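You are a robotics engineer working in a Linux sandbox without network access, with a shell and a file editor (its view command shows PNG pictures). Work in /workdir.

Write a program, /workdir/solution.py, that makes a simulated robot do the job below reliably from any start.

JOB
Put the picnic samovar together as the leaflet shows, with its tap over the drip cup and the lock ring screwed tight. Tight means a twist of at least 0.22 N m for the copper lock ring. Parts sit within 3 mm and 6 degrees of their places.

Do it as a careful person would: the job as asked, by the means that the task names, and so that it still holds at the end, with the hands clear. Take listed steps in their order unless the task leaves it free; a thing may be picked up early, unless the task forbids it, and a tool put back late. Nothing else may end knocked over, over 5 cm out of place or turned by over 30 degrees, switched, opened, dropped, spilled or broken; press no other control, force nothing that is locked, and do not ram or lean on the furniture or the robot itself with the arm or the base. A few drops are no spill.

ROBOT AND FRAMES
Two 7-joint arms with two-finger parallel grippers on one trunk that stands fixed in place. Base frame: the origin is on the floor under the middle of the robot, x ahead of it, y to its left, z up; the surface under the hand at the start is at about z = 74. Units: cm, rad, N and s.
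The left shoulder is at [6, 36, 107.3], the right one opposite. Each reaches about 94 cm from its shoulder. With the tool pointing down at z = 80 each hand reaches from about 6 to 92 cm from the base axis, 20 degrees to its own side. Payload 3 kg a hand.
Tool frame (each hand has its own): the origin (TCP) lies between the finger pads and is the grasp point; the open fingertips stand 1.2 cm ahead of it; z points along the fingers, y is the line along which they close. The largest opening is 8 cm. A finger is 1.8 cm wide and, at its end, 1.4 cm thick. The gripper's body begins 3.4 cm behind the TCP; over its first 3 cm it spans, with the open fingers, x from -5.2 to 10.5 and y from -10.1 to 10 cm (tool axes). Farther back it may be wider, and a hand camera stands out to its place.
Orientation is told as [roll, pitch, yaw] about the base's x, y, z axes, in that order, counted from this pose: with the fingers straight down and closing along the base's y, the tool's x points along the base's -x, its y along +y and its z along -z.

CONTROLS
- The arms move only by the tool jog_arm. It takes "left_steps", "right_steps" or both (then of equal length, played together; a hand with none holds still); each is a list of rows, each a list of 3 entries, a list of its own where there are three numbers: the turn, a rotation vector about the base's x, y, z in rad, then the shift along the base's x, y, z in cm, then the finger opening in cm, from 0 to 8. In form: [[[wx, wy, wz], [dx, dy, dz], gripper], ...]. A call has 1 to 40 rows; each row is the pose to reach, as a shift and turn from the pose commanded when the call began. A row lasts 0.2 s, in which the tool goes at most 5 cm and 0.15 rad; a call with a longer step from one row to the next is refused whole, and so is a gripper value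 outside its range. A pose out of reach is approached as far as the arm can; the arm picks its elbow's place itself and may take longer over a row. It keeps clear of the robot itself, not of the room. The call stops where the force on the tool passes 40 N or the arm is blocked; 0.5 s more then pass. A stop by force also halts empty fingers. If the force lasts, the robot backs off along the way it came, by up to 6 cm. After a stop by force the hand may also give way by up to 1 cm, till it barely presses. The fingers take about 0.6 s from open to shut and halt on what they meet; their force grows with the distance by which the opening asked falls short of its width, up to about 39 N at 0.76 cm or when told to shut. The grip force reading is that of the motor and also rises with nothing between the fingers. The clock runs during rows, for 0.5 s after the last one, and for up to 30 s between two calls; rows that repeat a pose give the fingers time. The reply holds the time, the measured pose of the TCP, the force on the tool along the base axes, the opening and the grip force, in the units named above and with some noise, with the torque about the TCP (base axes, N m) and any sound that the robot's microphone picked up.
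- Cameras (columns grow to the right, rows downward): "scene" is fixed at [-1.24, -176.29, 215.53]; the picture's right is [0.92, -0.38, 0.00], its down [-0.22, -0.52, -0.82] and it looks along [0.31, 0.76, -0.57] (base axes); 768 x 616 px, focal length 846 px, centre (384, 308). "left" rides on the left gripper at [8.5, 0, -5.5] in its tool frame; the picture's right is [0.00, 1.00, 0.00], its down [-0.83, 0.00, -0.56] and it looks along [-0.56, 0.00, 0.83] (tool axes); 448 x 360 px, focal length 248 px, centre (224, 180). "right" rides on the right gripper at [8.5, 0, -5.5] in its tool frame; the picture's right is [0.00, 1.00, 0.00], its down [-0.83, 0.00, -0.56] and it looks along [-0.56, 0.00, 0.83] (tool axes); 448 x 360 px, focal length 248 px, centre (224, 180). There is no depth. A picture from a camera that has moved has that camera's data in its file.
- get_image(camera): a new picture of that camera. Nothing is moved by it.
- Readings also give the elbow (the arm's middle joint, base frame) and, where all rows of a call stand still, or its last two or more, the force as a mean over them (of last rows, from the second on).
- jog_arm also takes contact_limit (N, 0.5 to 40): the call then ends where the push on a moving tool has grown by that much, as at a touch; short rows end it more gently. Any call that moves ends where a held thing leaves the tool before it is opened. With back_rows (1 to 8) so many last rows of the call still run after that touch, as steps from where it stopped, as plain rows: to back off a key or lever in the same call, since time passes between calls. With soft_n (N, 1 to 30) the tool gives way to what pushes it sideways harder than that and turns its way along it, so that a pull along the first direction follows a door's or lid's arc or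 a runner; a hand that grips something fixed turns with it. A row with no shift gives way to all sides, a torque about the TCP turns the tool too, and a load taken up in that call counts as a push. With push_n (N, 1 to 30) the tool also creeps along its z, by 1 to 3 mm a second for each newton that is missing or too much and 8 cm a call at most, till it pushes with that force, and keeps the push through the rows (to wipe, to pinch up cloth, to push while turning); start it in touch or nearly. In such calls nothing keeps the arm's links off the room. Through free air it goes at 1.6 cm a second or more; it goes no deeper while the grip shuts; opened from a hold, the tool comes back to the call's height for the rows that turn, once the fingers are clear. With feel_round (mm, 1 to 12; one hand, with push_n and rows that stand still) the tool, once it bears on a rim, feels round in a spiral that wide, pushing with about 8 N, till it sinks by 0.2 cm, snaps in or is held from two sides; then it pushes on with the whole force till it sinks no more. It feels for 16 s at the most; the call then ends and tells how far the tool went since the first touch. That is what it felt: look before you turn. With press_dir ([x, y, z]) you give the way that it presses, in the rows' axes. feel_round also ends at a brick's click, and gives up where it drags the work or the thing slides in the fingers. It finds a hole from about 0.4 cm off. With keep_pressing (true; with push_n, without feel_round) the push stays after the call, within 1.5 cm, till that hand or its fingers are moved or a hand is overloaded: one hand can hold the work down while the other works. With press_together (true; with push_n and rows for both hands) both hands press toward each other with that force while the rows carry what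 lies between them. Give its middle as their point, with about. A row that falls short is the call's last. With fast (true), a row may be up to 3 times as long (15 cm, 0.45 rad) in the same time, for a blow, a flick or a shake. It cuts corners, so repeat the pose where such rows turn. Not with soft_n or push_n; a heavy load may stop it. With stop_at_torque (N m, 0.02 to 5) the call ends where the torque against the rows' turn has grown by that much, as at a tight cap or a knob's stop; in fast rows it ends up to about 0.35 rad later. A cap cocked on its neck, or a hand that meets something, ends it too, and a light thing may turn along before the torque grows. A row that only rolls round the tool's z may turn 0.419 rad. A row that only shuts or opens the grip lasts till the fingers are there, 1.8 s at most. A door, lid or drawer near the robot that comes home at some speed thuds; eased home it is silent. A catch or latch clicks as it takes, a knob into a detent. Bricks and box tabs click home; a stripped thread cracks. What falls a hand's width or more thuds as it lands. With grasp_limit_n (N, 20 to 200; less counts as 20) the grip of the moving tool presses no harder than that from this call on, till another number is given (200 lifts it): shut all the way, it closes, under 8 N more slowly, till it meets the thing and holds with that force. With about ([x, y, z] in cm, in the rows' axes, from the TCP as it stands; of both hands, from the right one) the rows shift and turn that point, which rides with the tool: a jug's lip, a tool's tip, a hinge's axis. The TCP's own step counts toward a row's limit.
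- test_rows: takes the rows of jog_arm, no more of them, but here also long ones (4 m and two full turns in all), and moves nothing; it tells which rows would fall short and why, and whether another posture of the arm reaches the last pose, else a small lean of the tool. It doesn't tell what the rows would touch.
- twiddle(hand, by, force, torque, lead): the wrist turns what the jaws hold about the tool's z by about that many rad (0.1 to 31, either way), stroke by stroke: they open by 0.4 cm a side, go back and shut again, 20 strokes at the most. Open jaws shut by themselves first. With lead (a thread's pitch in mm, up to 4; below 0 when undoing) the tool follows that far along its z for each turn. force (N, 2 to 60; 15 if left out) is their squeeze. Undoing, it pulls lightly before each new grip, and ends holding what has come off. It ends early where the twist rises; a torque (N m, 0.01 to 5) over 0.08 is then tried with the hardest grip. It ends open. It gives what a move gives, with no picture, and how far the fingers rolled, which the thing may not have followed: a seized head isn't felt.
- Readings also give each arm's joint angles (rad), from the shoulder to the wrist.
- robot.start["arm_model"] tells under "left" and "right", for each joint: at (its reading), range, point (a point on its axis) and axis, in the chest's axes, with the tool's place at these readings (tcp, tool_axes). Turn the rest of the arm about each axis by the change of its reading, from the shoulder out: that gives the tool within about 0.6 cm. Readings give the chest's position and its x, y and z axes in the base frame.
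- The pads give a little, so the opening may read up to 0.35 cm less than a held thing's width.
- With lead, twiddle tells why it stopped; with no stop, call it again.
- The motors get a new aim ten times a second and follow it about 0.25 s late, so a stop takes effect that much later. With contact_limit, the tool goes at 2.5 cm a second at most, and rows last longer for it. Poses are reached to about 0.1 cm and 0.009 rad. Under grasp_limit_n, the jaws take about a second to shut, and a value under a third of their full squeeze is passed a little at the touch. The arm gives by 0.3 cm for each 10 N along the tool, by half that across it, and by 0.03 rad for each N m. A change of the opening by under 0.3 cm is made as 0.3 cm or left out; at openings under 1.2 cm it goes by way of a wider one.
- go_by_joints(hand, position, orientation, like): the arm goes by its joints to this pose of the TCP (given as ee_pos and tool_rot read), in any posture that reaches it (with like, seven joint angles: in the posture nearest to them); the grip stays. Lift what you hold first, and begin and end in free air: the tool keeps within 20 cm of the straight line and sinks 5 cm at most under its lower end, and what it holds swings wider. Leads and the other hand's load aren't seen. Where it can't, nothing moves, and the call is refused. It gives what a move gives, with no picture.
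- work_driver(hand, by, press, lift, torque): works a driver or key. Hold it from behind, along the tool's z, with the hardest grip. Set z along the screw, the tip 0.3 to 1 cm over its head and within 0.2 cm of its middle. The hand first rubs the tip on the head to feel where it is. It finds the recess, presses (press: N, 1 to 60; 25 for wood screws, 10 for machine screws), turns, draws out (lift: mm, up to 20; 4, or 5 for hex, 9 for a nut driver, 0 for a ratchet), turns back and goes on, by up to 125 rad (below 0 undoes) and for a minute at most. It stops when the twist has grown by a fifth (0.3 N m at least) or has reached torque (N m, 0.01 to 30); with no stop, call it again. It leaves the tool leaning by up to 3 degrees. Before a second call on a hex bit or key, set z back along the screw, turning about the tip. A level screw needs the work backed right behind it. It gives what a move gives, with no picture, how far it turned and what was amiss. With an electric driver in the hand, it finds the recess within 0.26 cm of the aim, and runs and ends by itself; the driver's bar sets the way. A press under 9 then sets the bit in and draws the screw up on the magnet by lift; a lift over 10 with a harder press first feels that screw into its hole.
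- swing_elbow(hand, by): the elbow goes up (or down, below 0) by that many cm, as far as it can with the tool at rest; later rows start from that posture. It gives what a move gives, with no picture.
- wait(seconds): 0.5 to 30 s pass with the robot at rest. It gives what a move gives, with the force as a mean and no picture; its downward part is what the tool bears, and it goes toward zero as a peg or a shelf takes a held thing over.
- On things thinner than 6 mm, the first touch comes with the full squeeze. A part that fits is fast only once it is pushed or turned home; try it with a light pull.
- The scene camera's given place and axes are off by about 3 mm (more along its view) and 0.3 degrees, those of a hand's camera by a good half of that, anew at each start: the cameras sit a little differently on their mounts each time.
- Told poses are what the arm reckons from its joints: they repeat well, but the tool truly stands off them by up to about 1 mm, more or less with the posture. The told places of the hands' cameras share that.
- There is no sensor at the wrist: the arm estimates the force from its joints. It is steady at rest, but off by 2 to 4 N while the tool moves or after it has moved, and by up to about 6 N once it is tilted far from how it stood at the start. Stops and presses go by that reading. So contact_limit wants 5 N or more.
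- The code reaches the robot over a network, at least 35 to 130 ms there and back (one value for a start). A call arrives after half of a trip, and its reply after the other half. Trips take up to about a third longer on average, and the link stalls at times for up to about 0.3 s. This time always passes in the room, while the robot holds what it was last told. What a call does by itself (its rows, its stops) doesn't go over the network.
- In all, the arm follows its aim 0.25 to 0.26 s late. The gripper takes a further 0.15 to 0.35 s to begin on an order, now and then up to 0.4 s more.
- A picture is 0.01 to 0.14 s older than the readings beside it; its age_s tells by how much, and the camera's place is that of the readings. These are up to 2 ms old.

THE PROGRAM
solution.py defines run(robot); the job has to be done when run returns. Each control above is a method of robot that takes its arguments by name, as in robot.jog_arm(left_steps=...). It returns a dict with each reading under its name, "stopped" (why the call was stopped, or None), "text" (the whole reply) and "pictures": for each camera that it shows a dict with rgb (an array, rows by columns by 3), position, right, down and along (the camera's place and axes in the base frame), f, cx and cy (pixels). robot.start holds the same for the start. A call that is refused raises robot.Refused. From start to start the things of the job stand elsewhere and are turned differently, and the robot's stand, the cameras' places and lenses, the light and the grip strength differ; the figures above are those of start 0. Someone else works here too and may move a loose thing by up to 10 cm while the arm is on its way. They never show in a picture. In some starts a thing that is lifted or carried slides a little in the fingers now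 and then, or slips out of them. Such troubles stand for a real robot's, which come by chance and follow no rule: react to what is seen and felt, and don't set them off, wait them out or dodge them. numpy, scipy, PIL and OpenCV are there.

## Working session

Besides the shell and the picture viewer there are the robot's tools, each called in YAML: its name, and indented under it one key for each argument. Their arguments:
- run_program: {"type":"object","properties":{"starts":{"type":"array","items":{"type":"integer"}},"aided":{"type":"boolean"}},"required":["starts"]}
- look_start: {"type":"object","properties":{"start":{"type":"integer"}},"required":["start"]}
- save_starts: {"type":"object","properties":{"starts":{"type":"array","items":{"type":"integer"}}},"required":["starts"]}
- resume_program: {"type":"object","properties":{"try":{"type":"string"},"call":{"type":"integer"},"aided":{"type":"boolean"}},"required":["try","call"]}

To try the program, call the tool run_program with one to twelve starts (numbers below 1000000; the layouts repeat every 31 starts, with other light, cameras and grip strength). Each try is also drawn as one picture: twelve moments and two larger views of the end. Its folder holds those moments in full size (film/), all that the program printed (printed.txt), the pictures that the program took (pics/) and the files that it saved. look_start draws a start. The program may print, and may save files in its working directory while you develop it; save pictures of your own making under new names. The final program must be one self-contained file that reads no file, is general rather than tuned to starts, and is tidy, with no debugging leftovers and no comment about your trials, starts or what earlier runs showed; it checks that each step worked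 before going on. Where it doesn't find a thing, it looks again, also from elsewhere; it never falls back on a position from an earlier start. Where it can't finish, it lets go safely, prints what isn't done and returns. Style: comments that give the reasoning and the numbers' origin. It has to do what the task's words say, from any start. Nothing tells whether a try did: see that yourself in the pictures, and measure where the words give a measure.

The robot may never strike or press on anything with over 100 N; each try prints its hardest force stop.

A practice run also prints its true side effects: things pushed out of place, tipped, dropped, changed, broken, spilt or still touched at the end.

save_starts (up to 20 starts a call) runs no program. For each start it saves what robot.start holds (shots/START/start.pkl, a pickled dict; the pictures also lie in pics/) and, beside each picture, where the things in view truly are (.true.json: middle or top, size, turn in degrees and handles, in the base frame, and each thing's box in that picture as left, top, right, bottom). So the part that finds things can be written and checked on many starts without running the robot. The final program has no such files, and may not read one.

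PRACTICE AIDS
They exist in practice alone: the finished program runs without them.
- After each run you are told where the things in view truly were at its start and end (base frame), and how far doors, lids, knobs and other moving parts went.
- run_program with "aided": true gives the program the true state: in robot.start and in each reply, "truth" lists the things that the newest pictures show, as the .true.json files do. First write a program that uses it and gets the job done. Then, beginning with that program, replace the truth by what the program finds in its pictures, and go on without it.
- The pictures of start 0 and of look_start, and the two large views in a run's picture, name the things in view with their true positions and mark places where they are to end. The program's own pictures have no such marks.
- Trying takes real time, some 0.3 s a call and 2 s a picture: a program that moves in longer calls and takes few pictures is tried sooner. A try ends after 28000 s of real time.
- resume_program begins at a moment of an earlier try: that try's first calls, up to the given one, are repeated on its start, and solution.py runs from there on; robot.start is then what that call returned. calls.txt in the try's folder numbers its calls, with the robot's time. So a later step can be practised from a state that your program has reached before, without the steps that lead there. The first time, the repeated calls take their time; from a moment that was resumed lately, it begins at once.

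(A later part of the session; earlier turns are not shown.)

```bash
cd /workdir && cat src/a_head.py src/b_geom.py src/c_parts.py
```

```text
"""Assembles the picnic samovar (draft header)."""
import collections
import contextlib
import copy
import functools
import itertools

import cv2
import numpy as np
from scipy.ndimage import gaussian_filter
from scipy.spatial.transform import Rotation

# ---------------------------------------------------------------- frames

UP = np.array([0.0, 0.0, 1.0])
TOOL_DOWN = np.diag([-1.0, 1.0, -1.0])  # tool axes at roll = pitch = yaw = 0


def frame(at=(0, 0, 0), axes=np.eye(3)):
    """A pose as a 4 x 4 matrix."""
    pose = np.eye(4)
    pose[:3, :3], pose[:3, 3] = axes, at
    return pose


def turn(vector):
    return Rotation.from_rotvec(vector).as_matrix()


def turn_vector(axes):
    return Rotation.from_matrix(axes).as_rotvec()


def upright(x, y, z, heading=0.0):
    return frame((x, y, z), turn(UP * heading))


def tool_at(at, yaw=0.0, pitch=0.0, roll=0.0):
    """A pose of the tool; a pitch below zero points the fingers ahead, away from the camera."""
    return frame(at, Rotation.from_euler("xyz", [roll, pitch, yaw]).as_matrix() @ TOOL_DOWN)


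def shifted(pose, by):
    """The pose moved along the base axes."""
    return frame(pose[:3, 3] + by, pose[:3, :3])


def at_height(pose, z):
    return shifted(pose, UP * (z - pose[2, 3]))


def carry(pose, points):
    return np.asarray(points, float) @ pose[:3, :3].T + pose[:3, 3]


def inverse(pose):
    return frame(-pose[:3, 3] @ pose[:3, :3], pose[:3, :3].T)


def heading_of(pose):
    return np.arctan2(pose[1, 0] - pose[0, 1], pose[0, 0] + pose[1, 1])


def tilt_of(pose):
    return np.arccos(np.clip(pose[2, 2], -1, 1))


def wrap(angle):
    return (angle + np.pi) % (2 * np.pi) - np.pi


def thinned(count, most):
    return np.linspace(0, count - 1, min(count, most)).astype(int)


def unit(vectors):
    return vectors / np.maximum(np.linalg.norm(vectors, axis=-1, keepdims=True), 1e-9)


# ---------------------------------------------------------------- solids

class Solid:
    """A flat outline, spun round z (as radius, height) or, with span, pulled along z.

    It tells the distance to its surface, for clearances and for what hides what, and the
    edges that it shows to a camera.
    """
    CELL = 0.025    # cm a cell of the distance table, a tenth of the thinnest wall
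    BORDER = 1.0    # cm of table round the outline
    SPACING = 0.25  # cm between edge points, some four pixels in a close view
    CREASE = 0.5    # rad: a flatter corner shows as an edge only in profile

    def __init__(self, outline, span=None, pose=np.eye(4), colour=None):
        corners = np.array(outline, float)
        ahead = np.roll(corners, -1, 0)
        if (corners[:, 0] * ahead[:, 1] - corners[:, 1] * ahead[:, 0]).sum() < 0:
            corners = corners[::-1]
        self.corners, self.span, self.pose, self.colour = corners, span, pose, colour
        self.sides = np.roll(corners, -1, 0) - corners
        self.normals = unit(self.sides[:, ::-1] * [1, -1])
        self.sharp = (self.normals * np.roll(self.normals, 1, 0)).sum(1) < np.cos(self.CREASE)
        low, high = corners.min(0), corners.max(0)
        if span is None:
            self.box = np.array([[-high[0], -high[0], low[1]], [high[0], high[0], high[1]]])
        else:
            self.box = np.array([[*low, span[0]], [*high, span[1]]])
        self.origin = low - self.BORDER
        self.table = None

    def _make_table(self):
        size = np.ceil((self.corners.max(0) + self.BORDER - self.origin) / self.CELL).astype(int)
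        outlines = [self.corners]
        if self.span is None:  # with its mirror image, so that the axis is no surface
            outlines.append(self.corners * [-1, 1])
        inside = np.zeros(size[::-1], np.uint8)
        for outline in outlines:
            cv2.fillPoly(inside, [np.int32((outline - self.origin) / self.CELL * 16)], 1, shift=4)
        self.table = self.CELL * (cv2.distanceTransform(1 - inside, cv2.DIST_L2, 5)
                                  - cv2.distanceTransform(inside, cv2.DIST_L2, 5)).T

    def _distance(self, local):
        if self.table is None:
            self._make_table()
        x, y, z = local[..., 0], local[..., 1], local[..., 2]
        a, b = (np.hypot(x, y), z) if self.span is None else (x, y)
        a, b = (a - self.origin[0]) / self.CELL + 0.5, (b - self.origin[1]) / self.CELL + 0.5
        i, j = np.clip(a, 0, self.table.shape[0] - 1), np.clip(b, 0, self.table.shape[1] - 1)
        gap = self.table[i.astype(int), j.astype(int)] + 0.7 * self.CELL * np.hypot(a - i, b - j)
        if self.span is not None:
            gap = np.maximum(gap, np.maximum(self.span[0] - z, z - self.span[1]))
        return gap

    def distance(self, points):
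        """Signed distance of points in the part's frame, below zero inside."""
        return self._distance(carry(inverse(self.pose), points))

    def hides(self, points, eye):
        """Which of the points lie behind this solid, seen from the eye."""
        back = inverse(self.pose)
        start, eye = carry(back, points), carry(back, eye)
        way = unit(eye - start) + 1e-9
        limits = (self.box[:, None] - start) / way
        # The first 0.1 cm are skipped, as an edge point lies on its own solid.
        enter = np.maximum(limits.min(0).max(1), 0.1)
        leave = np.minimum(limits.max(0).min(1), np.linalg.norm(eye - start, axis=1))
        hidden = np.zeros(len(start), bool)
        hit = np.flatnonzero(leave > enter)
        if len(hit):
            length = (leave - enter)[hit]
            steps = enter[hit, None] + length[:, None] * np.linspace(0, 1, int(length.max() / 0.15) + 3)
            along = start[hit, None] + steps[..., None] * way[hit, None]
            hidden[hit] = self._distance(along).min(1) < -0.05
        return hidden

    def _line(self, a, b, profile):
        count = max(1, int(round(np.linalg.norm(b - a) / self.SPACING)))
        points = a + (np.arange(count)[:, None] + 0.5) / count * (b - a)
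        return points, np.tile(unit(b - a), (count, 1)), np.full(count, profile)

    def _spun_edges(self, eye):
        reach, bearing = max(np.hypot(*eye[:2]), 1e-6), np.arctan2(eye[1], eye[0])
        for k, (r, z) in enumerate(self.corners):
            if r > 0:
                count = max(12, int(2 * np.pi * r / self.SPACING))
                angle = np.arange(count) * 2 * np.pi / count
                out = reach * np.cos(angle - bearing) - r
                one, two = (n[0] * out + n[1] * (eye[2] - z) > 0 for n in self.normals[[k - 1, k]])
                keep = (one != two) | (one & self.sharp[k])
                c, s = np.cos(angle[keep]), np.sin(angle[keep])
                yield np.c_[r * c, r * s, z + 0 * c], np.c_[-s, c, 0 * c], (one != two)[keep]
            # A cone's flank shows its profile where the line of sight grazes it.
            (nr, nz), (r2, z2) = self.normals[k], self.corners[k] + self.sides[k]
            if nr > 0.05 and abs(graze := (r - nz * (eye[2] - z) / nr) / reach) < 1:
                for angle in bearing + np.arccos(graze) * np.array([-1, 1]):
                    c, s = np.cos(angle), np.sin(angle)
                    yield self._line(np.array([r * c, r * s, z]), np.array([r2 * c, r2 * s, z2]), True)

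    def _pulled_edges(self, eye):
        front = ((eye[:2] - self.corners) * self.normals).sum(1) > 0
        ends = (self.span[0], eye[2] < self.span[0]), (self.span[1], eye[2] > self.span[1])
        for k, corner in enumerate(self.corners):
            for z, seen in ends:
                if seen or front[k]:
                    yield self._line(np.r_[corner, z], np.r_[corner + self.sides[k], z], seen != front[k])
            if front[k] != front[k - 1] or (front[k] and self.sharp[k]):
                yield self._line(np.r_[corner, self.span[0]], np.r_[corner, self.span[1]], front[k] != front[k - 1])

    def edges(self, eye):
        """Points, directions and in-profile flags of the edges that face the eye."""
        eye = carry(inverse(self.pose), eye)
        pieces = list(self._spun_edges(eye) if self.span is None else self._pulled_edges(eye))
        if not pieces:
            return np.zeros((0, 3)), np.zeros((0, 3)), np.zeros(0, bool)
        points, ways, profile = (np.concatenate(column) for column in zip(*pieces))
        return carry(self.pose, points), ways @ self.pose[:3, :3].T, profile

    @functools.cache
    def skin(self, spacing):
        """Points spread over the surface, with their outward normals."""
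        points, normals = [], []
        for corner, side, normal in zip(self.corners, self.sides, self.normals):
            count = int(np.linalg.norm(side) / spacing) + 1
            for a, b in corner + np.arange(count)[:, None] / count * side:
                if self.span is None:
                    angle = np.linspace(0, 2 * np.pi, int(2 * np.pi * a / spacing) + 1, endpoint=False)
                    c, s = np.cos(angle), np.sin(angle)
                    points.append(np.c_[a * c, a * s, b + 0 * c])
                    normals.append(np.c_[normal[0] * c, normal[0] * s, normal[1] + 0 * c])
                else:
                    z = np.linspace(*self.span, int((self.span[1] - self.span[0]) / spacing) + 2)
                    points.append(np.c_[a + 0 * z, b + 0 * z, z])
                    normals.append(np.tile([*normal, 0], (len(z), 1)))
        if self.span is not None:
            grid = np.array(list(itertools.product(
                *(np.arange(low + spacing / 2, high, spacing) for low, high in self.box.T[:2])))).reshape(-1, 2)
            for z, side in zip(self.span, (-1, 1)):
                face = np.c_[grid, np.full(len(grid), z)]
                points.append(face[self._distance(face) <= 1e-6])
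                normals.append(np.tile(UP * side, (len(points[-1]), 1)))
        return carry(self.pose, np.concatenate(points)), np.concatenate(normals) @ self.pose[:3, :3].T


def spun(outline, colour, x=0.0):
    return Solid(outline, pose=frame((x, 0, 0)), colour=colour)


def block(x, y, z, colour=None):
    return Solid([(x[0], y[0]), (x[1], y[0]), (x[1], y[1]), (x[0], y[1])], z, colour=colour)


def slab(outline, x, colour=None):
    """An outline in (y, z), pulled along x."""
    return Solid(outline, x, frame(axes=np.roll(np.eye(3), 1, 0)), colour)


def tube(path, radius, colour):
    """Round rods from point to point."""
    rods = []
    for a, b in zip(np.array(path[:-1], float), np.array(path[1:], float)):
        length = np.linalg.norm(b - a)
        axes = Rotation.align_vectors([b - a], [UP])[0].as_matrix()
        rods.append(Solid([(0, 0), (radius, 0), (radius, length), (0, length)], pose=frame(a, axes), colour=colour))
    return rods


def mirrored(half):
    """An outline from its half with y >= 0."""
    return half + [(x, -y) for x, y in half[::-1] if y > 0]


class Shape:
    """A rigid thing made of solids."""
    SIDE_STEP = (0.35, 0.2)  # rad; the outline hardly changes within half of that

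    def __init__(self, *solids):
        self.solids = solids
        ends = np.concatenate([carry(s.pose, list(itertools.product(*s.box.T))) for s in solids])
        self.middle = (ends.min(0) + ends.max(0)) / 2
        self.radius, self.top = np.linalg.norm(ends - self.middle, axis=1).max(), ends[:, 2].max()
        self.round = all(s.span is None and np.allclose(s.pose, np.eye(4)) for s in solids)

    @staticmethod
    def joined(things):
        """One shape of several (shape, pose)."""
        solids = [(copy.copy(solid), pose) for shape, pose in things for solid in shape.solids]
        for solid, pose in solids:
            solid.pose = pose @ solid.pose
        return Shape(*(solid for solid, _ in solids))

    def distance(self, points):
        return np.min([solid.distance(points) for solid in self.solids], 0)

    def hides(self, points, eye):
        way = unit(points - eye)
        grazing = np.linalg.norm(np.cross(way, self.middle - eye), axis=1) < self.radius
        hidden = np.zeros(len(points), bool)
        for solid in self.solids * bool(grazing.any()):
            rest = grazing & ~hidden
            hidden[rest] = solid.hides(points[rest], eye)
        return hidden

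    def edges(self, eye):
        points, ways, profile = (np.concatenate(c) for c in zip(*(s.edges(eye) for s in self.solids)))
        seen = ~self.hides(points, eye)
        return points[seen], ways[seen], profile[seen]

    def side_of(self, eyes):
        """From which side each eye sees the shape, in steps of SIDE_STEP round it and up."""
        x, y, z = (eyes - self.middle).T
        return np.rint(np.c_[np.arctan2(y, x), np.arctan2(z, np.hypot(x, y))] / self.SIDE_STEP).astype(int)

    @functools.cache
    def outline_from(self, side):
        """A few of the edge points seen from that side, at the 35 cm of a view over the table."""
        bearing, rise = np.multiply(side, self.SIDE_STEP)
        way = np.array([np.cos(bearing) * np.cos(rise), np.sin(bearing) * np.cos(rise), np.sin(rise)])
        points, ways, _ = self.edges(self.middle + 35 * way)
        every = int(self.radius / 2.5) + 1
        return points[::every], ways[::every]

    @functools.cache
    def skin(self, spacing=0.5):
        """Points spread over the surface, their normals and their materials."""
        skins = [solid.skin(spacing) for solid in self.solids]
        colours = [s.colour for s, (points, _) in zip(self.solids, skins) for _ in points]
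        return (*(np.concatenate(column) for column in zip(*skins)), np.array(colours))


# ---------------------------------------------------------------- the parts
# Sizes were measured in close pictures. Each part's origin is on its axis, at its underside;
# x points away from the tap, and y to the side of the pot's spout.

BRASS, COPPER, IRON, CHINA, WOOD, ENAMEL = range(6)

SHAPES = {
    "foot": Shape(
        Solid(mirrored([(6.06, 3.88), (5.76, 4.85), (5.24, 5.7), (4.42, 6.19), (3.44, 6.48), (-4.0, 6.46),
                        (-12.49, 4.48), (-13.41, 4.03), (-14.19, 3.13), (-14.47, 2.03)]), (0, 0.35), colour=BRASS),
        spun([(2.27, 0.35), (2.49, 0.35), (2.49, 0.75), (2.27, 0.75)], BRASS, x=-11.0),
        block((-4.05, -2.45), (-3.95, 3.95), (0.35, 2.3), BRASS),
        block((2.45, 4.05), (-3.95, 3.95), (0.35, 2.3), BRASS),
        block((-4.1, 4.1), (-4.0, 4.0), (2.3, 2.73), BRASS),
        spun([(0, 2.73), (3.39, 2.73), (3.39, 2.97), (2.34, 3.62), (3.1, 4.6), (3.2, 6.0), (2.74, 6.0), (2.76, 4.6),
              (0, 4.6)], BRASS)),
    "cup": Shape(
        spun([(0, 0), (1.95, 0), (2.03, 0.74), (2.77, 1.26), (2.85, 2.6), (2.58, 2.6), (2.51, 1.31), (1.79, 0.59),
              (0, 0.59)], BRASS)),
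    "drawer": Shape(
        block((-2.12, -1.9), (0, 6.55), (0, 1.73), IRON), block((1.9, 2.12), (0, 6.55), (0, 1.73), IRON),
        block((-2.12, 2.12), (6.33, 6.55), (0, 1.73), IRON), block((-2.12, 2.12), (0, 6.55), (0, 0.25), IRON),
        block((-2.67, 2.67), (-0.26, 0), (0, 1.95), BRASS), block((-0.58, 0.58), (-2.78, -0.26), (0.14, 1.9), WOOD)),
    "grate": Shape(
        spun([(0, 0), (2.6, 0), (2.6, 0.5), (0.56, 0.5), (0.56, 2.65), (0.42, 2.8), (0, 2.8)], IRON)),
    "tank": Shape(
        spun([(0, 0), (2.58, 0), (2.62, 0.7), (4.73, 2.56), (5.31, 3.56), (5.43, 7.05), (5.61, 9.63), (5.05, 11.2),
              (4.61, 11.2), (4.61, 4.0), (1.9, 3.0), (1.9, 15.8), (1.55, 15.8), (1.55, 3.0), (0, 3.0)], BRASS),
        spun([(0, 2.2), (0.98, 2.2), (0.98, 4.6), (0.65, 4.6), (0.58, 2.6), (0, 2.6)], BRASS, x=-8.51),
        *tube([(-5.0, 0, 3.39), (-7.6, 0, 3.39)], 0.5, BRASS),
        *tube([(-9.4, 0, 3.39), (-10.5, 0, 3.39), (-11.0, 0, 2.9), (-11.0, 0, 1.55)], 0.36, BRASS),
        *(rod for y in (-1, 1) for rod in tube([(-2.37, 7.8 * y, 9.62), (2.37, 7.8 * y, 9.62)], 0.63, WOOD)),
        *(rod for y in (-1, 1) for x in (-2.0, 2.0)
          for rod in tube([(x, 5.2 * y, 7.9), (x, 6.9 * y, 8.1), (x, 7.7 * y, 9.3)], 0.25, BRASS))),
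    "key": Shape(
        spun([(0, 0), (0.5, 0), (0.5, 2.0), (0.74, 2.07), (0.41, 2.61), (0, 2.61)], BRASS),
        slab([(0.5, 2.55), (1.28, 3.61), (1.1, 4.57), (0, 5.18), (-1.1, 4.57), (-1.28, 3.61), (-0.5, 2.55)],
             (-0.24, 0.24), BRASS)),
    "lid": Shape(
        spun([(1.95, 0), (4.5, 0), (4.5, 0.5), (5.2, 0.5), (5.2, 0.77), (2.5, 1.48), (2.5, 2.6), (1.95, 2.6)], BRASS)),
    "ring": Shape(
        spun([(1.94, 0), (2.77, 0), (2.77, 1.2), (1.94, 1.2)], COPPER)),
    "crown": Shape(
        spun([(2.0, 0), (2.33, 0), (2.29, 1.74), (2.88, 2.21), (2.9, 3.1), (2.43, 3.1), (2.2, 2.2), (1.73, 2.2),
              (1.75, 1.37), (2.0, 1.37)], BRASS)),
    "pot": Shape(
        spun([(0, 0), (2.08, 0), (2.13, 1.02), (3.37, 1.93), (3.69, 3.01), (3.47, 3.99), (2.22, 5.1), (2.2, 5.87),
              (1.82, 5.87), (1.82, 2.0), (0, 2.0)], CHINA),
        *tube([(0, 3.5, 2.63), (0, 4.95, 3.1), (0, 5.5, 4.7), (0, 6.25, 5.55)], 0.41, CHINA),
        *tube([(0, -3.1, 4.43), (0, -4.8, 4.82), (0, -5.68, 4.17), (0, -5.35, 2.75), (0, -3.5, 2.1)], 0.34, CHINA)),
    "cover": Shape(
        spun([(0, 0), (1.66, 0), (1.7, 0.6), (2.2, 0.6), (2.25, 0.89), (0.55, 1.5), (0, 1.5)], CHINA),
        spun([(0, 1.5), (0.5, 1.5), (0.67, 1.75), (0.68, 2.68), (0.4, 3.0), (0, 3.0)], BRASS)),
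}
STAND = Shape(spun([(0.6, 0), (1.2, 0), (1.2, 1.2), (0.6, 1.2)], WOOD))  # holds the key upright on its tray
KEY_IN_STAND = Shape(*SHAPES["key"].solids, *STAND.solids)
TRAY_HALF = np.array([15.5, 13.5])
TRAY = Shape(
    block((-15.2, 15.2), (-13.2, 13.2), (0, 0.6), ENAMEL),
    *(block(sorted((14.9 * x, 15.5 * x)), (-13.5, 13.5), (0, 1.3), ENAMEL) for x in (-1, 1)),
    *(block((-15.5, 15.5), sorted((12.9 * y, 13.5 * y)), (0, 1.3), ENAMEL) for y in (-1, 1)))

# on, seat: the part that it goes on, and where in that part's frame. entry: from where, counted from
# the seat, it slides in. hold: the grasp point. opening, width: of the fingers, round it and on it.
# closing: the tool's yaws against the part that suit its faces. alike: the turns that change nothing.
# cants: tips of the closing line. The key's bow has seven sides and rolls between level pads; tipped
# by the slope of a side, one pad lies on that side and the other on the corner opposite.
Part = collections.namedtuple("Part", "on seat entry hold opening width closing alike cants", defaults=[(0,)])
ANY, HALF, ONE = np.arange(24) * np.pi / 12, np.array([0, np.pi]), np.zeros(1)
# The foot's weight lies toward the cup's end, and would tip it round pads that close across it.
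LENGTHWISE = ANY[np.abs(np.sin(ANY)) > 0.8]
PARTS = {  # in the leaflet's order
    "foot": Part(None, None, UP * 0.3, (0, 0, 5.8), 8.0, 6.36, LENGTHWISE, ONE),
    "cup": Part("foot", (-10.98, 0, 0.4), UP * 0.35, (0, 0, 2.3), 7.6, 5.6, ANY, ANY),
    "drawer": Part("foot", (0, -4.05, 0.4), np.array([0, -7.2, 0]), (0, -1.75, 1.4), 3.5, 1.2, ONE + np.pi / 2, ONE),
    "grate": Part("foot", (0, 0, 4.6), UP * 1.4, (0, 0, 2.85), 2.3, 1.12, ANY, ANY),
    "tank": Part("foot", (0, 0, 5.2), UP * 0.8, (0, 0, 14.3), 6.5, 3.8, ANY, ONE),
    "key": Part("tank", (-8.51, 0, 2.6), UP * 2.0, (0, 0, 3.75), 4.5, 2.46, HALF, HALF, (-0.18, 0.18)),
    "lid": Part("tank", (0, 0, 10.7), UP * 5.1, (0, 0, 2.85), 7.5, 4.93, ANY, ANY),
    "ring": Part("tank", (0, 0, 13.9), UP * 1.9, (0, 0, 1.35), 7.5, 5.57, ANY, ANY),
    "crown": Part("tank", (0, 0, 14.5), UP * 1.3, (0, 0, 2.6), 7.6, 5.74, ANY, ANY),
    "pot": Part("crown", (0, 0, 2.2), UP * 0.9, (0, 0, 6.4), 6.4, 4.45, ANY, ONE),
    "cover": Part("pot", (0, 0, 5.2), UP * 0.6, (0, 0, 2.9), 3.5, 1.29, ANY, ANY),
}
LOOKALIKES = ("cup", "ring", "crown")  # all round, 5.6 to 5.8 cm wide and of a warm colour
RING_TIGHT = 13.3  # the ring's height on the tank once it bears on the lid
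RING_PITCH = 2.0   # mm a turn, right-handed
HANDLE, HANDLE_LENGTH = (0, 7.8, 9.62), 5.66  # the middle of the tank's left handle; its length between the pads

# The hand in the tool's frame, from the task's figures and from the other hand's pictures.
FINGER = Shape(slab([(0, 1.2), (1.4, 1.2), (1.4, -0.35), (2.6, -2.1), (2.6, -3.4), (1.3, -3.4), (1.6, -2.1),
                     (0.75, -0.6), (0, -0.6)], (-0.9, 0.9)))
PAD_EDGES = np.array([[(0.75, 0.3, 1.04), (0.75, 0.78, 1.04)], [(0.75, 1.025, 0.94), (0.75, 1.025, -0.52)],
                      [(0.65, 0.775, -0.62), (-0.65, 0.775, -0.62)], [(-0.75, 0.25, -0.62), (-0.75, 0.68, -0.62)]])
PALM = Shape(
    block((-2.1, 2.1), (-10.3, 10.3), (-11.0, -3.4)), block((-5.2, -2.1), (-1.4, 1.4), (-8.0, -4.5)),
    block((7.9, 10.6), (-1.3, 1.3), (-8.1, -5.1)), block((2.1, 7.9), (-1.0, 1.0), (-10.0, -7.0)),
    spun([(0, -27.0), (6.0, -27.0), (4.4, -10.5), (0, -10.5)], None))


def fingers(tool, opening):
    """Both fingers, as (shape, pose)."""
    return [(FINGER, tool @ upright(0, 0, 0, half) @ frame((0, opening / 2, 0))) for half in (0, np.pi)]
```

```bash
cd /workdir && cat src/d_sight.py src/e_arm.py
```

```text
# ---------------------------------------------------------------- sight

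CHANCE = 0.25  # the support that a wrong outline finds in clutter
TABLE_X, TABLE_Y = (48, 98), (-66, 66)  # as far as the hands can fetch a thing from


class View:
    """A picture of a hand's camera, made ready for matching outlines in it."""
    CONTRAST = 8.0  # grey levels a pixel at which an edge counts half; grain stays under 3

    def __init__(self, picture, tool, opening, mount=np.zeros(3)):
        axes = Rotation.from_matrix(np.c_[picture["right"], picture["down"], picture["along"]]).as_matrix()
        self.pose = frame(picture["position"] + tool[:3, :3] @ mount, axes)
        self.eye, self.tool, self.f = self.pose[:3, 3], tool, picture["f"]
        self.centre = np.array([picture["cx"], picture["cy"]]) - 0.5  # pixel indices name a pixel's middle
        self.fingers, self.opening = fingers(tool, opening), opening
        self.rgb = cv2.GaussianBlur(np.asarray(picture["rgb"], np.float32), (0, 0), 0.7)
        self.size = np.array(self.rgb.shape[1::-1])
        self.gx, self.gy = (cv2.Sobel(self.rgb, cv2.CV_32F, *order) / 8 for order in ((1, 0), (0, 1)))
        self.fields = {}

    def project(self, points):
        """Pixels of the points, and whether they lie in the picture."""
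        local = (points - self.eye) @ self.pose[:3, :3]
        pixels = local[..., :2] / np.maximum(local[..., 2:], 1e-3) * self.f + self.centre
        return pixels, (local[..., 2] > 3) & (pixels > 3).all(-1) & (pixels < self.size - 4).all(-1)

    def across(self, points, ways):
        """For edge points: their normals in the picture, how far they move along these for a cm
        along each base axis, and how little their edge is foreshortened."""
        local, ways = (points - self.eye) @ self.pose[:3, :3], ways @ self.pose[:3, :3]
        ray = local[:, :2] / local[:, 2:]
        along = ways[:, :2] - ray * ways[:, 2:]
        normals = unit(along)[:, ::-1] * [1, -1]
        slopes = self.f * np.c_[normals, -(normals * ray).sum(1)] / local[:, 2:]
        return normals, slopes @ self.pose[:3, :3].T, np.minimum(np.linalg.norm(along, axis=1), 1)

    def sample(self, image, pixels):
        index = np.clip(np.rint(pixels), 0, self.size - 1).astype(int)
        return image[index[..., 1], index[..., 0]]

    def field(self, blur):
        """The picture's edges as complex numbers of twice their normal's angle, spread by blur pixels.

        An outline that lies on its edges scores 1 in it, and clutter cancels out."""
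        if 0 not in self.fields:
            gx, gy = self.gx, self.gy
            twice = (gx * gx - gy * gy).sum(2) + 2j * (gx * gy).sum(2)
            strength, angle = np.abs(twice), np.angle(twice) / 2
            u, v = np.meshgrid(*(np.arange(n, dtype=np.float32) for n in self.size))
            beside = [cv2.remap(strength, u + side * np.cos(angle), v + side * np.sin(angle), cv2.INTER_LINEAR)
                      for side in (-1, 1)]
            self.fields[0] = (strength >= np.maximum(*beside)) * twice / (strength + self.CONTRAST ** 2)
        if blur not in self.fields:
            wide = 2.5 * blur * gaussian_filter(self.fields[0], blur)  # 2.5 = sqrt(2 pi) restores a line's height
            self.fields[blur] = wide / np.maximum(np.abs(wide), 1)
        return self.fields[blur]

    def nearest_edges(self, pixels, normals, reach):
        """How many pixels along each normal the likeliest edge lies, and how clear it is (0 to 1)."""
        steps = np.arange(-reach - 0.5, reach + 0.75, 0.5)
        line = np.float32(pixels[:, None] + steps[:, None] * normals[:, None])
        gx, gy = (cv2.remap(g, line[..., 0], line[..., 1], cv2.INTER_CUBIC) for g in (self.gx, self.gy))
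        nx, ny = normals[:, None, :1], normals[:, None, 1:]
        over, along = np.linalg.norm(gx * nx + gy * ny, axis=2), np.linalg.norm(gy * nx - gx * ny, axis=2)
        middle = over[:, 1:-1]
        peak = (middle >= over[:, :-2]) & (middle > over[:, 2:]) & (middle > 2 * along[:, 1:-1])
        merit = peak * np.sqrt(middle) * np.exp(-(steps[1:-1] / reach) ** 2)
        best = merit.argmax(1) + 1
        before, top, after = (over[np.arange(len(best)), best + k] for k in (-1, 0, 1))
        offsets = steps[best] + 0.25 * (before - after) / np.minimum(before - 2 * top + after, -1e-6)
        found = merit.max(1) > 0
        return np.where(found, offsets, 0), found * top ** 2 / (top ** 2 + self.CONTRAST ** 2)

    def unhidden(self, points, others):
        """Which points are in the picture and behind neither a finger nor one of the other things."""
        seen = self.project(points)[1]
        for shape, pose in [*self.fingers, *others]:
            if seen.any():
                back = inverse(pose)
                seen[seen] = ~shape.hides(carry(back, points[seen]), carry(back, self.eye))
        return seen

    def colours(self):
        """For each material, how much each pixel looks like it (0 to 1)."""
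        # The fingers are grey, so they show the light's and the camera's colour cast.
        spots = [(0.9, side * (self.opening / 2 + 1.1 + 0.7 * max(0, -0.4 - z)), z)
                 for side in (-1, 1) for z in np.linspace(-1.5, 1, 12)]
        grey = np.median(np.log(self.sample(self.rgb, self.project(carry(self.tool, spots))[0]) + 8), 0)
        r, g, b = np.moveaxis(np.log(self.rgb + 8) - grey + grey.mean(), 2, 0)
        light = np.maximum(np.maximum(r, g), b) - np.percentile(g, 75)

        def rise(value, low, high):
            return np.clip((value - low) / (high - low), 0, 1)

        dark = rise(light, -1.2, -1.6)
        warm, red = rise(r - b, 0.45, 0.75), rise(r - g, 0.38, 0.55)
        return np.stack([
            np.maximum(warm * (1 - 0.6 * red), 0.5 * dark), warm * red,
            dark * rise(np.abs(r - b), 0.6, 0.3), np.maximum(rise(b - g, 0.15, 0.4), 0.3 * dark),
            rise(r - b, 0.3, 0.5) * rise(r - g, 0.1, 0.25), rise(b - r, -0.1, 0.03) * (1 - dark)])


Sighting = collections.namedtuple("Sighting", "pose support share length")
SCATTER = np.random.default_rng(0).normal(size=(2500, 6)) * np.linspace(0, 1.6, 2500)[:, None] ** 0.5


def doubled(normals):
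    return (normals[:, 0] - 1j * normals[:, 1]) ** 2


def outline_in(view, shape, pose, others):
    """The edge points that the view should show, their directions, and the share that is in sight."""
    points, ways, _ = shape.edges(carry(inverse(pose), view.eye))
    seen = view.unhidden(carry(pose, points), others)
    return points[seen], ways[seen], seen.mean()


def fit(views, shape, expected, spread, others=(), about=None):
    """The pose near the expected one in which the shape's edges lie on the pictures' edges.

    spread: how far it may be off (1 sigma) along and round the axes of the frame `about`, which is
    the base's at the shape's middle if left out. support: the part of the outline that met an edge.
    """
    about = frame(carry(expected, shape.middle)) if about is None else about
    spread, back = np.asarray(spread, float), inverse(about) @ expected

    def moved(change):
        return about @ frame(change[:3], turn(change[3:])) @ back

    def outlines(pose):
        found = [(view, *outline_in(view, shape, pose, others)) for view in views]
        return [entry for entry in found if len(entry[1]) >= 10]

    def settle(change, seen, reaches):
        for reach in reaches:
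            pose = moved(change)
            normal, right, met, whole = np.diag(spread ** -2), -change / spread ** 2, 0, 0
            for view, points, ways, _ in seen:
                at = carry(pose, points)
                normals, slopes, length = view.across(at, ways @ pose[:3, :3].T)
                offsets, clear = view.nearest_edges(view.project(at)[0], normals, reach)
                weights = length * clear / (1 + (offsets / (0.3 * reach)) ** 2)
                jacobian = np.c_[slopes @ about[:3, :3],
                                 np.cross(at - carry(about, change[:3]), slopes) @ about[:3, :3]]
                normal, right = normal + (jacobian.T * weights) @ jacobian, right + jacobian.T @ (weights * offsets)
                # Edges are found to about 0.6 pixels, and the shapes are true to about 0.03 cm.
                near = np.abs(offsets) < 0.6 + 0.03 * np.linalg.norm(slopes, axis=1)
                met, whole = met + (length * near * np.minimum(2 * clear, 1)).sum(), whole + length.sum()
            change = change + np.linalg.solve(normal, right)
        return met / whole, change

    seen = outlines(expected)
    if not seen:
        return Sighting(expected, 0.0, 0.0, 0)
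    # Rims show two or three edges side by side, so scattered poses are rated first, to start on the right one.
    changes, rating = SCATTER * spread, -0.004 * (SCATTER ** 2).sum(1)
    turns = turn(changes[:, 3:]).transpose(0, 2, 1)
    for view, points, ways, _ in seen:
        some = thinned(len(points), 200)
        normals = view.across(carry(expected, points[some]), ways[some] @ expected[:3, :3].T)[0]
        pixels = view.project(carry(about, carry(back, points[some]) @ turns + changes[:, None, :3]))[0]
        rating = rating + (view.sample(view.field(2), pixels) * doubled(normals)).real.mean(1) / len(seen)
    _, change = max((settle(changes[k], seen, (3, 2)) for k in np.argsort(-rating)[:4]), key=lambda pair: pair[0])
    seen = outlines(moved(change)) or seen
    support, change = settle(change, seen, (3, 2, 2, 2))
    return Sighting(moved(change), support, max(entry[3] for entry in seen), sum(len(entry[1]) for entry in seen))


def mount_error(view):
    """How far the camera truly sits from its told place (tool axes), by where it shows the dark pads."""
    ends = np.array([(PAD_EDGES + [0, view.opening / 2, 0]) * [1, side, 1] for side in (-1, 1)]).reshape(-1, 2, 3)
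    points = carry(view.tool, np.linspace(ends[:, 0], ends[:, 1], 10).reshape(-1, 3))
    ways = np.tile(unit(ends[:, 1] - ends[:, 0]), (10, 1)) @ view.tool[:3, :3].T
    normals, slopes, _ = view.across(points, ways)
    shifts = 0.2 * SCATTER[:, :3]  # the task gives a good half of 3 mm
    pixels = view.project(points + shifts[:, None])[0]
    shift = shifts[(view.sample(view.field(1), pixels) * doubled(normals)).real.mean(1).argmax()]
    for reach in (3, 2, 2):
        offsets, clear = view.nearest_edges(view.project(points + shift)[0], normals, reach)
        weights = clear / (1 + (offsets / 0.8) ** 2)
        shift = shift + np.linalg.solve((slopes.T * weights) @ slopes + np.eye(3), slopes.T @ (weights * offsets))
    return -shift @ view.tool[:3, :3]


def tint(view, shape, axes, places, free):
    """How well the colours suit the shape at each of the places; free masks what is known to be other things."""
    points, _, materials = shape.skin()
    some = thinned(len(points), 48)
    pixels, inside = view.project(places[:, None] + points[some] @ axes.T)
    u, v = np.moveaxis(np.clip(np.rint(pixels), 0, view.size - 1).astype(int), -1, 0)
    return np.where(inside & free[v, u], view.colours[materials[some], v, u], 0.2).mean(1)


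def painted(view, things):
    """The pixels that the things cover, each solid taken as convex."""
    mask = np.zeros(view.size[::-1], np.uint8)
    for shape, pose in things:
        for solid in shape.solids * (shape is not TRAY):
            pixels, inside = view.project(carry(pose, solid.skin(0.7)[0]))
            if inside.any():
                cv2.fillConvexPoly(mask, cv2.convexHull(np.int32(np.clip(pixels + 0.5, -2000, 2000))), 1)
    return mask


def free_pixels(view, others):
    """The pixels that neither the fingers nor the other things account for."""
    return cv2.dilate(painted(view, [*view.fingers, *others]), np.ones((5, 5), np.uint8)) == 0


def coloured_pixels(view, shape, pose, free):
    """How many of the pixels that the shape would cover have its colours, less a toll for each."""
    covered = (painted(view, [(shape, pose)]) > 0) & free
    return (view.colours[np.unique(shape.skin()[2])].max(0)[covered] - 0.3).sum()


def rate(view, shape, axes, places, step, free):
    """How much of the shape's outline lies on edges at each of the places, give or take half a step."""
    rating, sides = np.zeros(len(places)), shape.side_of((view.eye - places) @ axes)
    for side in np.unique(sides, axis=0):
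        group = (sides == side).all(1)
        points, ways = (column @ axes.T for column in shape.outline_from(tuple(side)))
        normals, slopes, _ = view.across(points + places[group].mean(0), ways)
        blur = int(np.clip(round(0.6 * step * np.linalg.norm(slopes, axis=1).mean()), 1, 6))
        pixels, inside = view.project(places[group, None] + points)
        match = (view.sample(view.field(blur), pixels) * doubled(normals)).real - 0.1
        rating[group] = (match * (inside & view.sample(free, pixels))).sum(1)
    return rating


def search(view, shape, rests, level, others):
    """Looks for the shape all over the table; gives the merit (0 to 1) and pose of the likeliest place.

    rests: poses in which it may lie on a plane at z = 0. level: the height of the ground at places.
    Colour picks out places cheaply, the outline rates them, and a fit settles the best of them.
    """
    step, free = max(0.4, 0.07 * shape.radius), free_pixels(view, others)
    grid = np.stack(np.meshgrid(np.arange(*TABLE_X, step), np.arange(*TABLE_Y, step), [0.0]), -1).reshape(-1, 3)
    grid[:, 2] = level(grid)
    grid = grid[view.project(grid)[1] & (np.linalg.norm(grid - view.eye, axis=1) < 60)]
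    wanted = view.colours[np.unique(shape.skin()[2])].max(0) * free
    near = cv2.dilate(np.uint8(cv2.blur(np.float32(wanted), (3, 3)) > 0.4), np.ones((15, 15), np.uint8))
    tinted = []
    for rest in rests:
        places = grid + rest[:3, 3] - carry(rest, shape.middle) * [1, 1, 0]
        places = places[view.sample(near, view.project(places + rest[:3, :3] @ shape.middle)[0]) > 0]
        tinted.append((rest[:3, :3], places, tint(view, shape, rest[:3, :3], places, free)))
    least = max([0.25, *np.sort(np.concatenate([colour for _, _, colour in tinted]))[-30000:][:1]])
    rated = []
    for axes, places, colour in tinted:
        places, colour = places[colour >= least], colour[colour >= least]
        rated += zip(rate(view, shape, axes, places, step, free) * np.sqrt(colour), places, itertools.repeat(axes))

    tried = []
    for _, place, axes in sorted(rated, key=lambda entry: -entry[0])[:400]:
        if len(tried) < 6 and not any(apart(shape, frame(place, axes), other) < 3 * step for other in tried):
            tried.append(frame(place, axes))
    if not tried:
        return 0.0, None

    def merit_of(seen):
        colour = tint(view, shape, seen.pose[:3, :3], seen.pose[None, :3, 3], free)[0]
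        return seen.support * min(1, 0.55 + colour) * min(1, 0.4 + seen.share)

    best = max((fit([view], shape, pose, resting(shape, pose, step), others) for pose in tried),
               key=lambda seen: (merit_of(seen) - CHANCE) * seen.length)
    best = righted(view, shape, best, others)
    return merit_of(best), best.pose


def righted(view, shape, seen, others):
    """The sighting, or a better one at another heading.

    A round body fits at any heading; only its tap, spout or handles tell the true one. These are
    thin, so their colour is counted too: a cm2 of it like the 15 edge points round it.
    """
    if shape.round:
        return seen
    place, free = seen.pose[:3, 3], free_pixels(view, others)
    turned = [turn(UP * angle) @ seen.pose[:3, :3] for angle in np.arange(0.2, 6.1, 0.05)]
    likeliest = max(turned, key=lambda axes: rate(view, shape, axes, place[None], 0.4, free)[0])
    rivals = [fit([view], shape, frame(place, axes), resting(shape, seen.pose, 0.4), others)
              for axes in (likeliest, turn(UP * np.pi) @ seen.pose[:3, :3])]
    worth = 15 * (np.linalg.norm(place - view.eye) / view.f) ** 2
    return max([seen, *(rival for rival in rivals if rival.support > 0.75 * seen.support)],
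               key=lambda one: (one.support - CHANCE) * one.length + worth * coloured_pixels(view, shape, one.pose, free))


def resting(shape, pose, slide):
    """The spread of a thing that may have slid that far (cm) on a level ground."""
    return [slide, slide, 0.1, 1e-4, 1e-4, 1e-4 if shape.round and pose[2, 2] ** 2 > 0.99 else slide / shape.radius]


def apart(shape, one, two):
    """How far apart two poses put the shape: its middle's way plus its rim's."""
    angle = np.linalg.norm(one[:3, 2] - two[:3, 2] if shape.round else turn_vector(one[:3, :3] @ two[:3, :3].T))
    return np.linalg.norm(carry(one, shape.middle) - carry(two, shape.middle)) + angle * shape.radius


def headings(shape, rest=np.eye(4), span=2 * np.pi):
    """The resting pose at headings so close that the shape's rim moves by about a step of the search."""
    if shape.round and rest[2, 2] ** 2 > 0.99:
        return [rest]
    count = int(span / max(0.4 / shape.radius, 0.09))
    return [upright(0, 0, 0, span * k / count) @ rest for k in range(count)]


# ---------------------------------------------------------------- the arms

class Mishap(Exception):
    """A step went wrong in a way that a fresh look and another try may mend."""


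class Arm:
    """One arm: its readings, its reach, and its moves along lines."""
    # From the arm's model: the wrist lies 20.7 cm behind the TCP and 8.8 cm beside the tool's axis,
    # and at most 71.9 cm from the shoulder. The last joint turns at least 2.08 rad either way.
    WRIST_BACK, WRIST_ASIDE, STRETCH, TWIST = 20.7, 8.8, 71.9, 1.85

    def __init__(self, robot, side):
        self.robot, self.side, self.sign = robot, side, 1 if side == "left" else -1
        chest = frame(robot.start["chest position"], np.transpose(robot.start["chest axes"]))
        self.shoulder = carry(chest, robot.start["arm_model"][side]["point"][0])
        self.held, self.grip = None, None  # the part in the fingers, and its pose in the tool's frame
        self.source = None  # the part's pose and the tool's when it was taken, and the opening round it
        self.mounts = []
        self.read(robot.start)
        self.opening = min(self.width, 8.0)

    def read(self, reply):
        roll, pitch, yaw = reply[self.side + "_tool_rot"]
        self.pose = tool_at(reply[self.side + "_ee_pos"], yaw, pitch, roll)
        self.width, self.force = reply[self.side + "_width"], np.array(reply[self.side + "_contact_force"])
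        self.twist = self.sign * reply[self.side + "_joint angles"][6]
        return reply

    def look(self):
        """A view through this hand's camera. The first ones with open fingers also tell its true mount."""
        picture = self.robot.get_image(camera=self.side)["pictures"][self.side]
        if len(self.mounts) < 5 and self.width > 7.5 and not self.held:
            self.mounts.append(mount_error(View(picture, self.pose, self.width)))
        return View(picture, self.pose, self.width, np.median(self.mounts or [np.zeros(3)], 0))

    def bearing(self, pose):
        return np.arctan2(*(pose[:3, 3] - self.shoulder)[1::-1])

    def angles(self, pose, twist=0.0):
        """Yaw, pitch and roll of a pose, the yaw taken nearest to that twist of the last joint."""
        roll, pitch, yaw = Rotation.from_matrix(pose[:3, :3] @ TOOL_DOWN).as_euler("xyz")
        near = self.bearing(pose) + twist
        return np.array([near + wrap(yaw - near), pitch, roll])

    def wrist(self, pose):
        behind = pose[:3, 3] - self.WRIST_BACK * pose[:3, 2]
        home = self.shoulder - behind
        return behind + self.WRIST_ASIDE * unit(home - (home @ pose[:3, 2]) * pose[:3, 2])

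    def spare(self, pose):
        """How many cm farther the arm could stretch at this pose."""
        return self.STRETCH - np.linalg.norm(self.wrist(pose) - self.shoulder)

    def within_reach(self, pose):
        """The pose, drawn level toward the shoulder as far as need be."""
        while (lack := 0.7 - self.spare(pose)) > 0:
            pose = shifted(pose, (lack + 0.05) * unit((self.shoulder - pose[:3, 3]) * [1, 1, 0]))
        return pose

    def forearm(self, pose):
        """Points along the underside of the wrist and forearm, which are about 14 cm thick."""
        wrist = self.wrist(pose)
        along = unit((self.shoulder - wrist) * [1, 1, 0])
        round_it = [7 * (np.sin(a) * np.cross(UP, along) - np.cos(a) * UP) for a in np.linspace(-1.6, 1.6, 11)]
        return np.array([wrist + back * along + out for back in range(-4, 24, 2) for out in round_it])

    def move(self, *poses, opening=None, step=4.0, rest=1, **options):
        """Goes through the poses at step cm a row; tells whether a touch under contact_limit ended it."""
        self.opening = self.opening if opening is None else opening
        poses = [self.pose, *poses]
        legs = [(b[:3, 3] - a[:3, 3], turn_vector(b[:3, :3] @ a[:3, :3].T)) for a, b in zip(poses, poses[1:])]
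        # 0.03 rad of turn count as a cm, which keeps the fastest rows within their limit of 0.15 rad.
        ends = np.cumsum([0] + [max(np.linalg.norm(way), np.linalg.norm(swing) / 0.03, 1e-6) for way, swing in legs])
        path = []
        for done in np.linspace(0, ends[-1], int(ends[-1] / step) + 2)[1:]:
            k = np.searchsorted(ends, done) - 1
            share = (done - ends[k]) / (ends[k + 1] - ends[k])
            path.append(frame(poses[k][:3, 3] + share * legs[k][0], turn(share * legs[k][1]) @ poses[k][:3, :3]))
        path += [poses[-1]] * rest
        for first in range(0, len(path), 40):
            # Rows count from the measured pose, so each call also takes out the last one's error.
            rows = [[turn_vector(pose[:3, :3] @ self.pose[:3, :3].T).tolist(),
                     (pose[:3, 3] - self.pose[:3, 3]).tolist(), float(self.opening)] for pose in path[first:first + 40]]
            stopped = self.read(self.robot.jog_arm(**{self.side + "_steps": rows}, **options))["stopped"]
            if self.held and (self.width < 0.15 or "left the tool" in (stopped or "")):
                raise Mishap(f"the {self.held} slipped out of the fingers")
            if stopped and options:
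                return True
            missed = np.linalg.norm(self.pose[:3, 3] - path[first:first + 40][-1][:3, 3])
            if stopped or (missed > 1.0 and "push_n" not in options):
                raise Mishap(f"the {self.side} arm was held up: {stopped or 'out of reach'}")
        return False

    def feel(self, pose, limit=6.0):
        """Creeps to the pose; tells whether it met something first. 6 N is just above the reading's drift."""
        return self.move(pose, step=0.25 if self.held else 0.5, contact_limit=limit)

    def lift(self):
        """Raises the held part slowly by 2 cm, out of whatever it stands in."""
        self.move(self.within_reach(shifted(self.pose, UP * 2.0)), step=0.7, rest=0)

    def fingers_to(self, opening):
        self.move(self.pose, opening=opening, rest=2)

    def things(self):
        """The hand and what it holds, as (shape, pose)."""
        load = [(SHAPES[self.held], self.pose @ self.grip)] if self.held else []
        return [(PALM, self.pose), *fingers(self.pose, self.width), *load]
```

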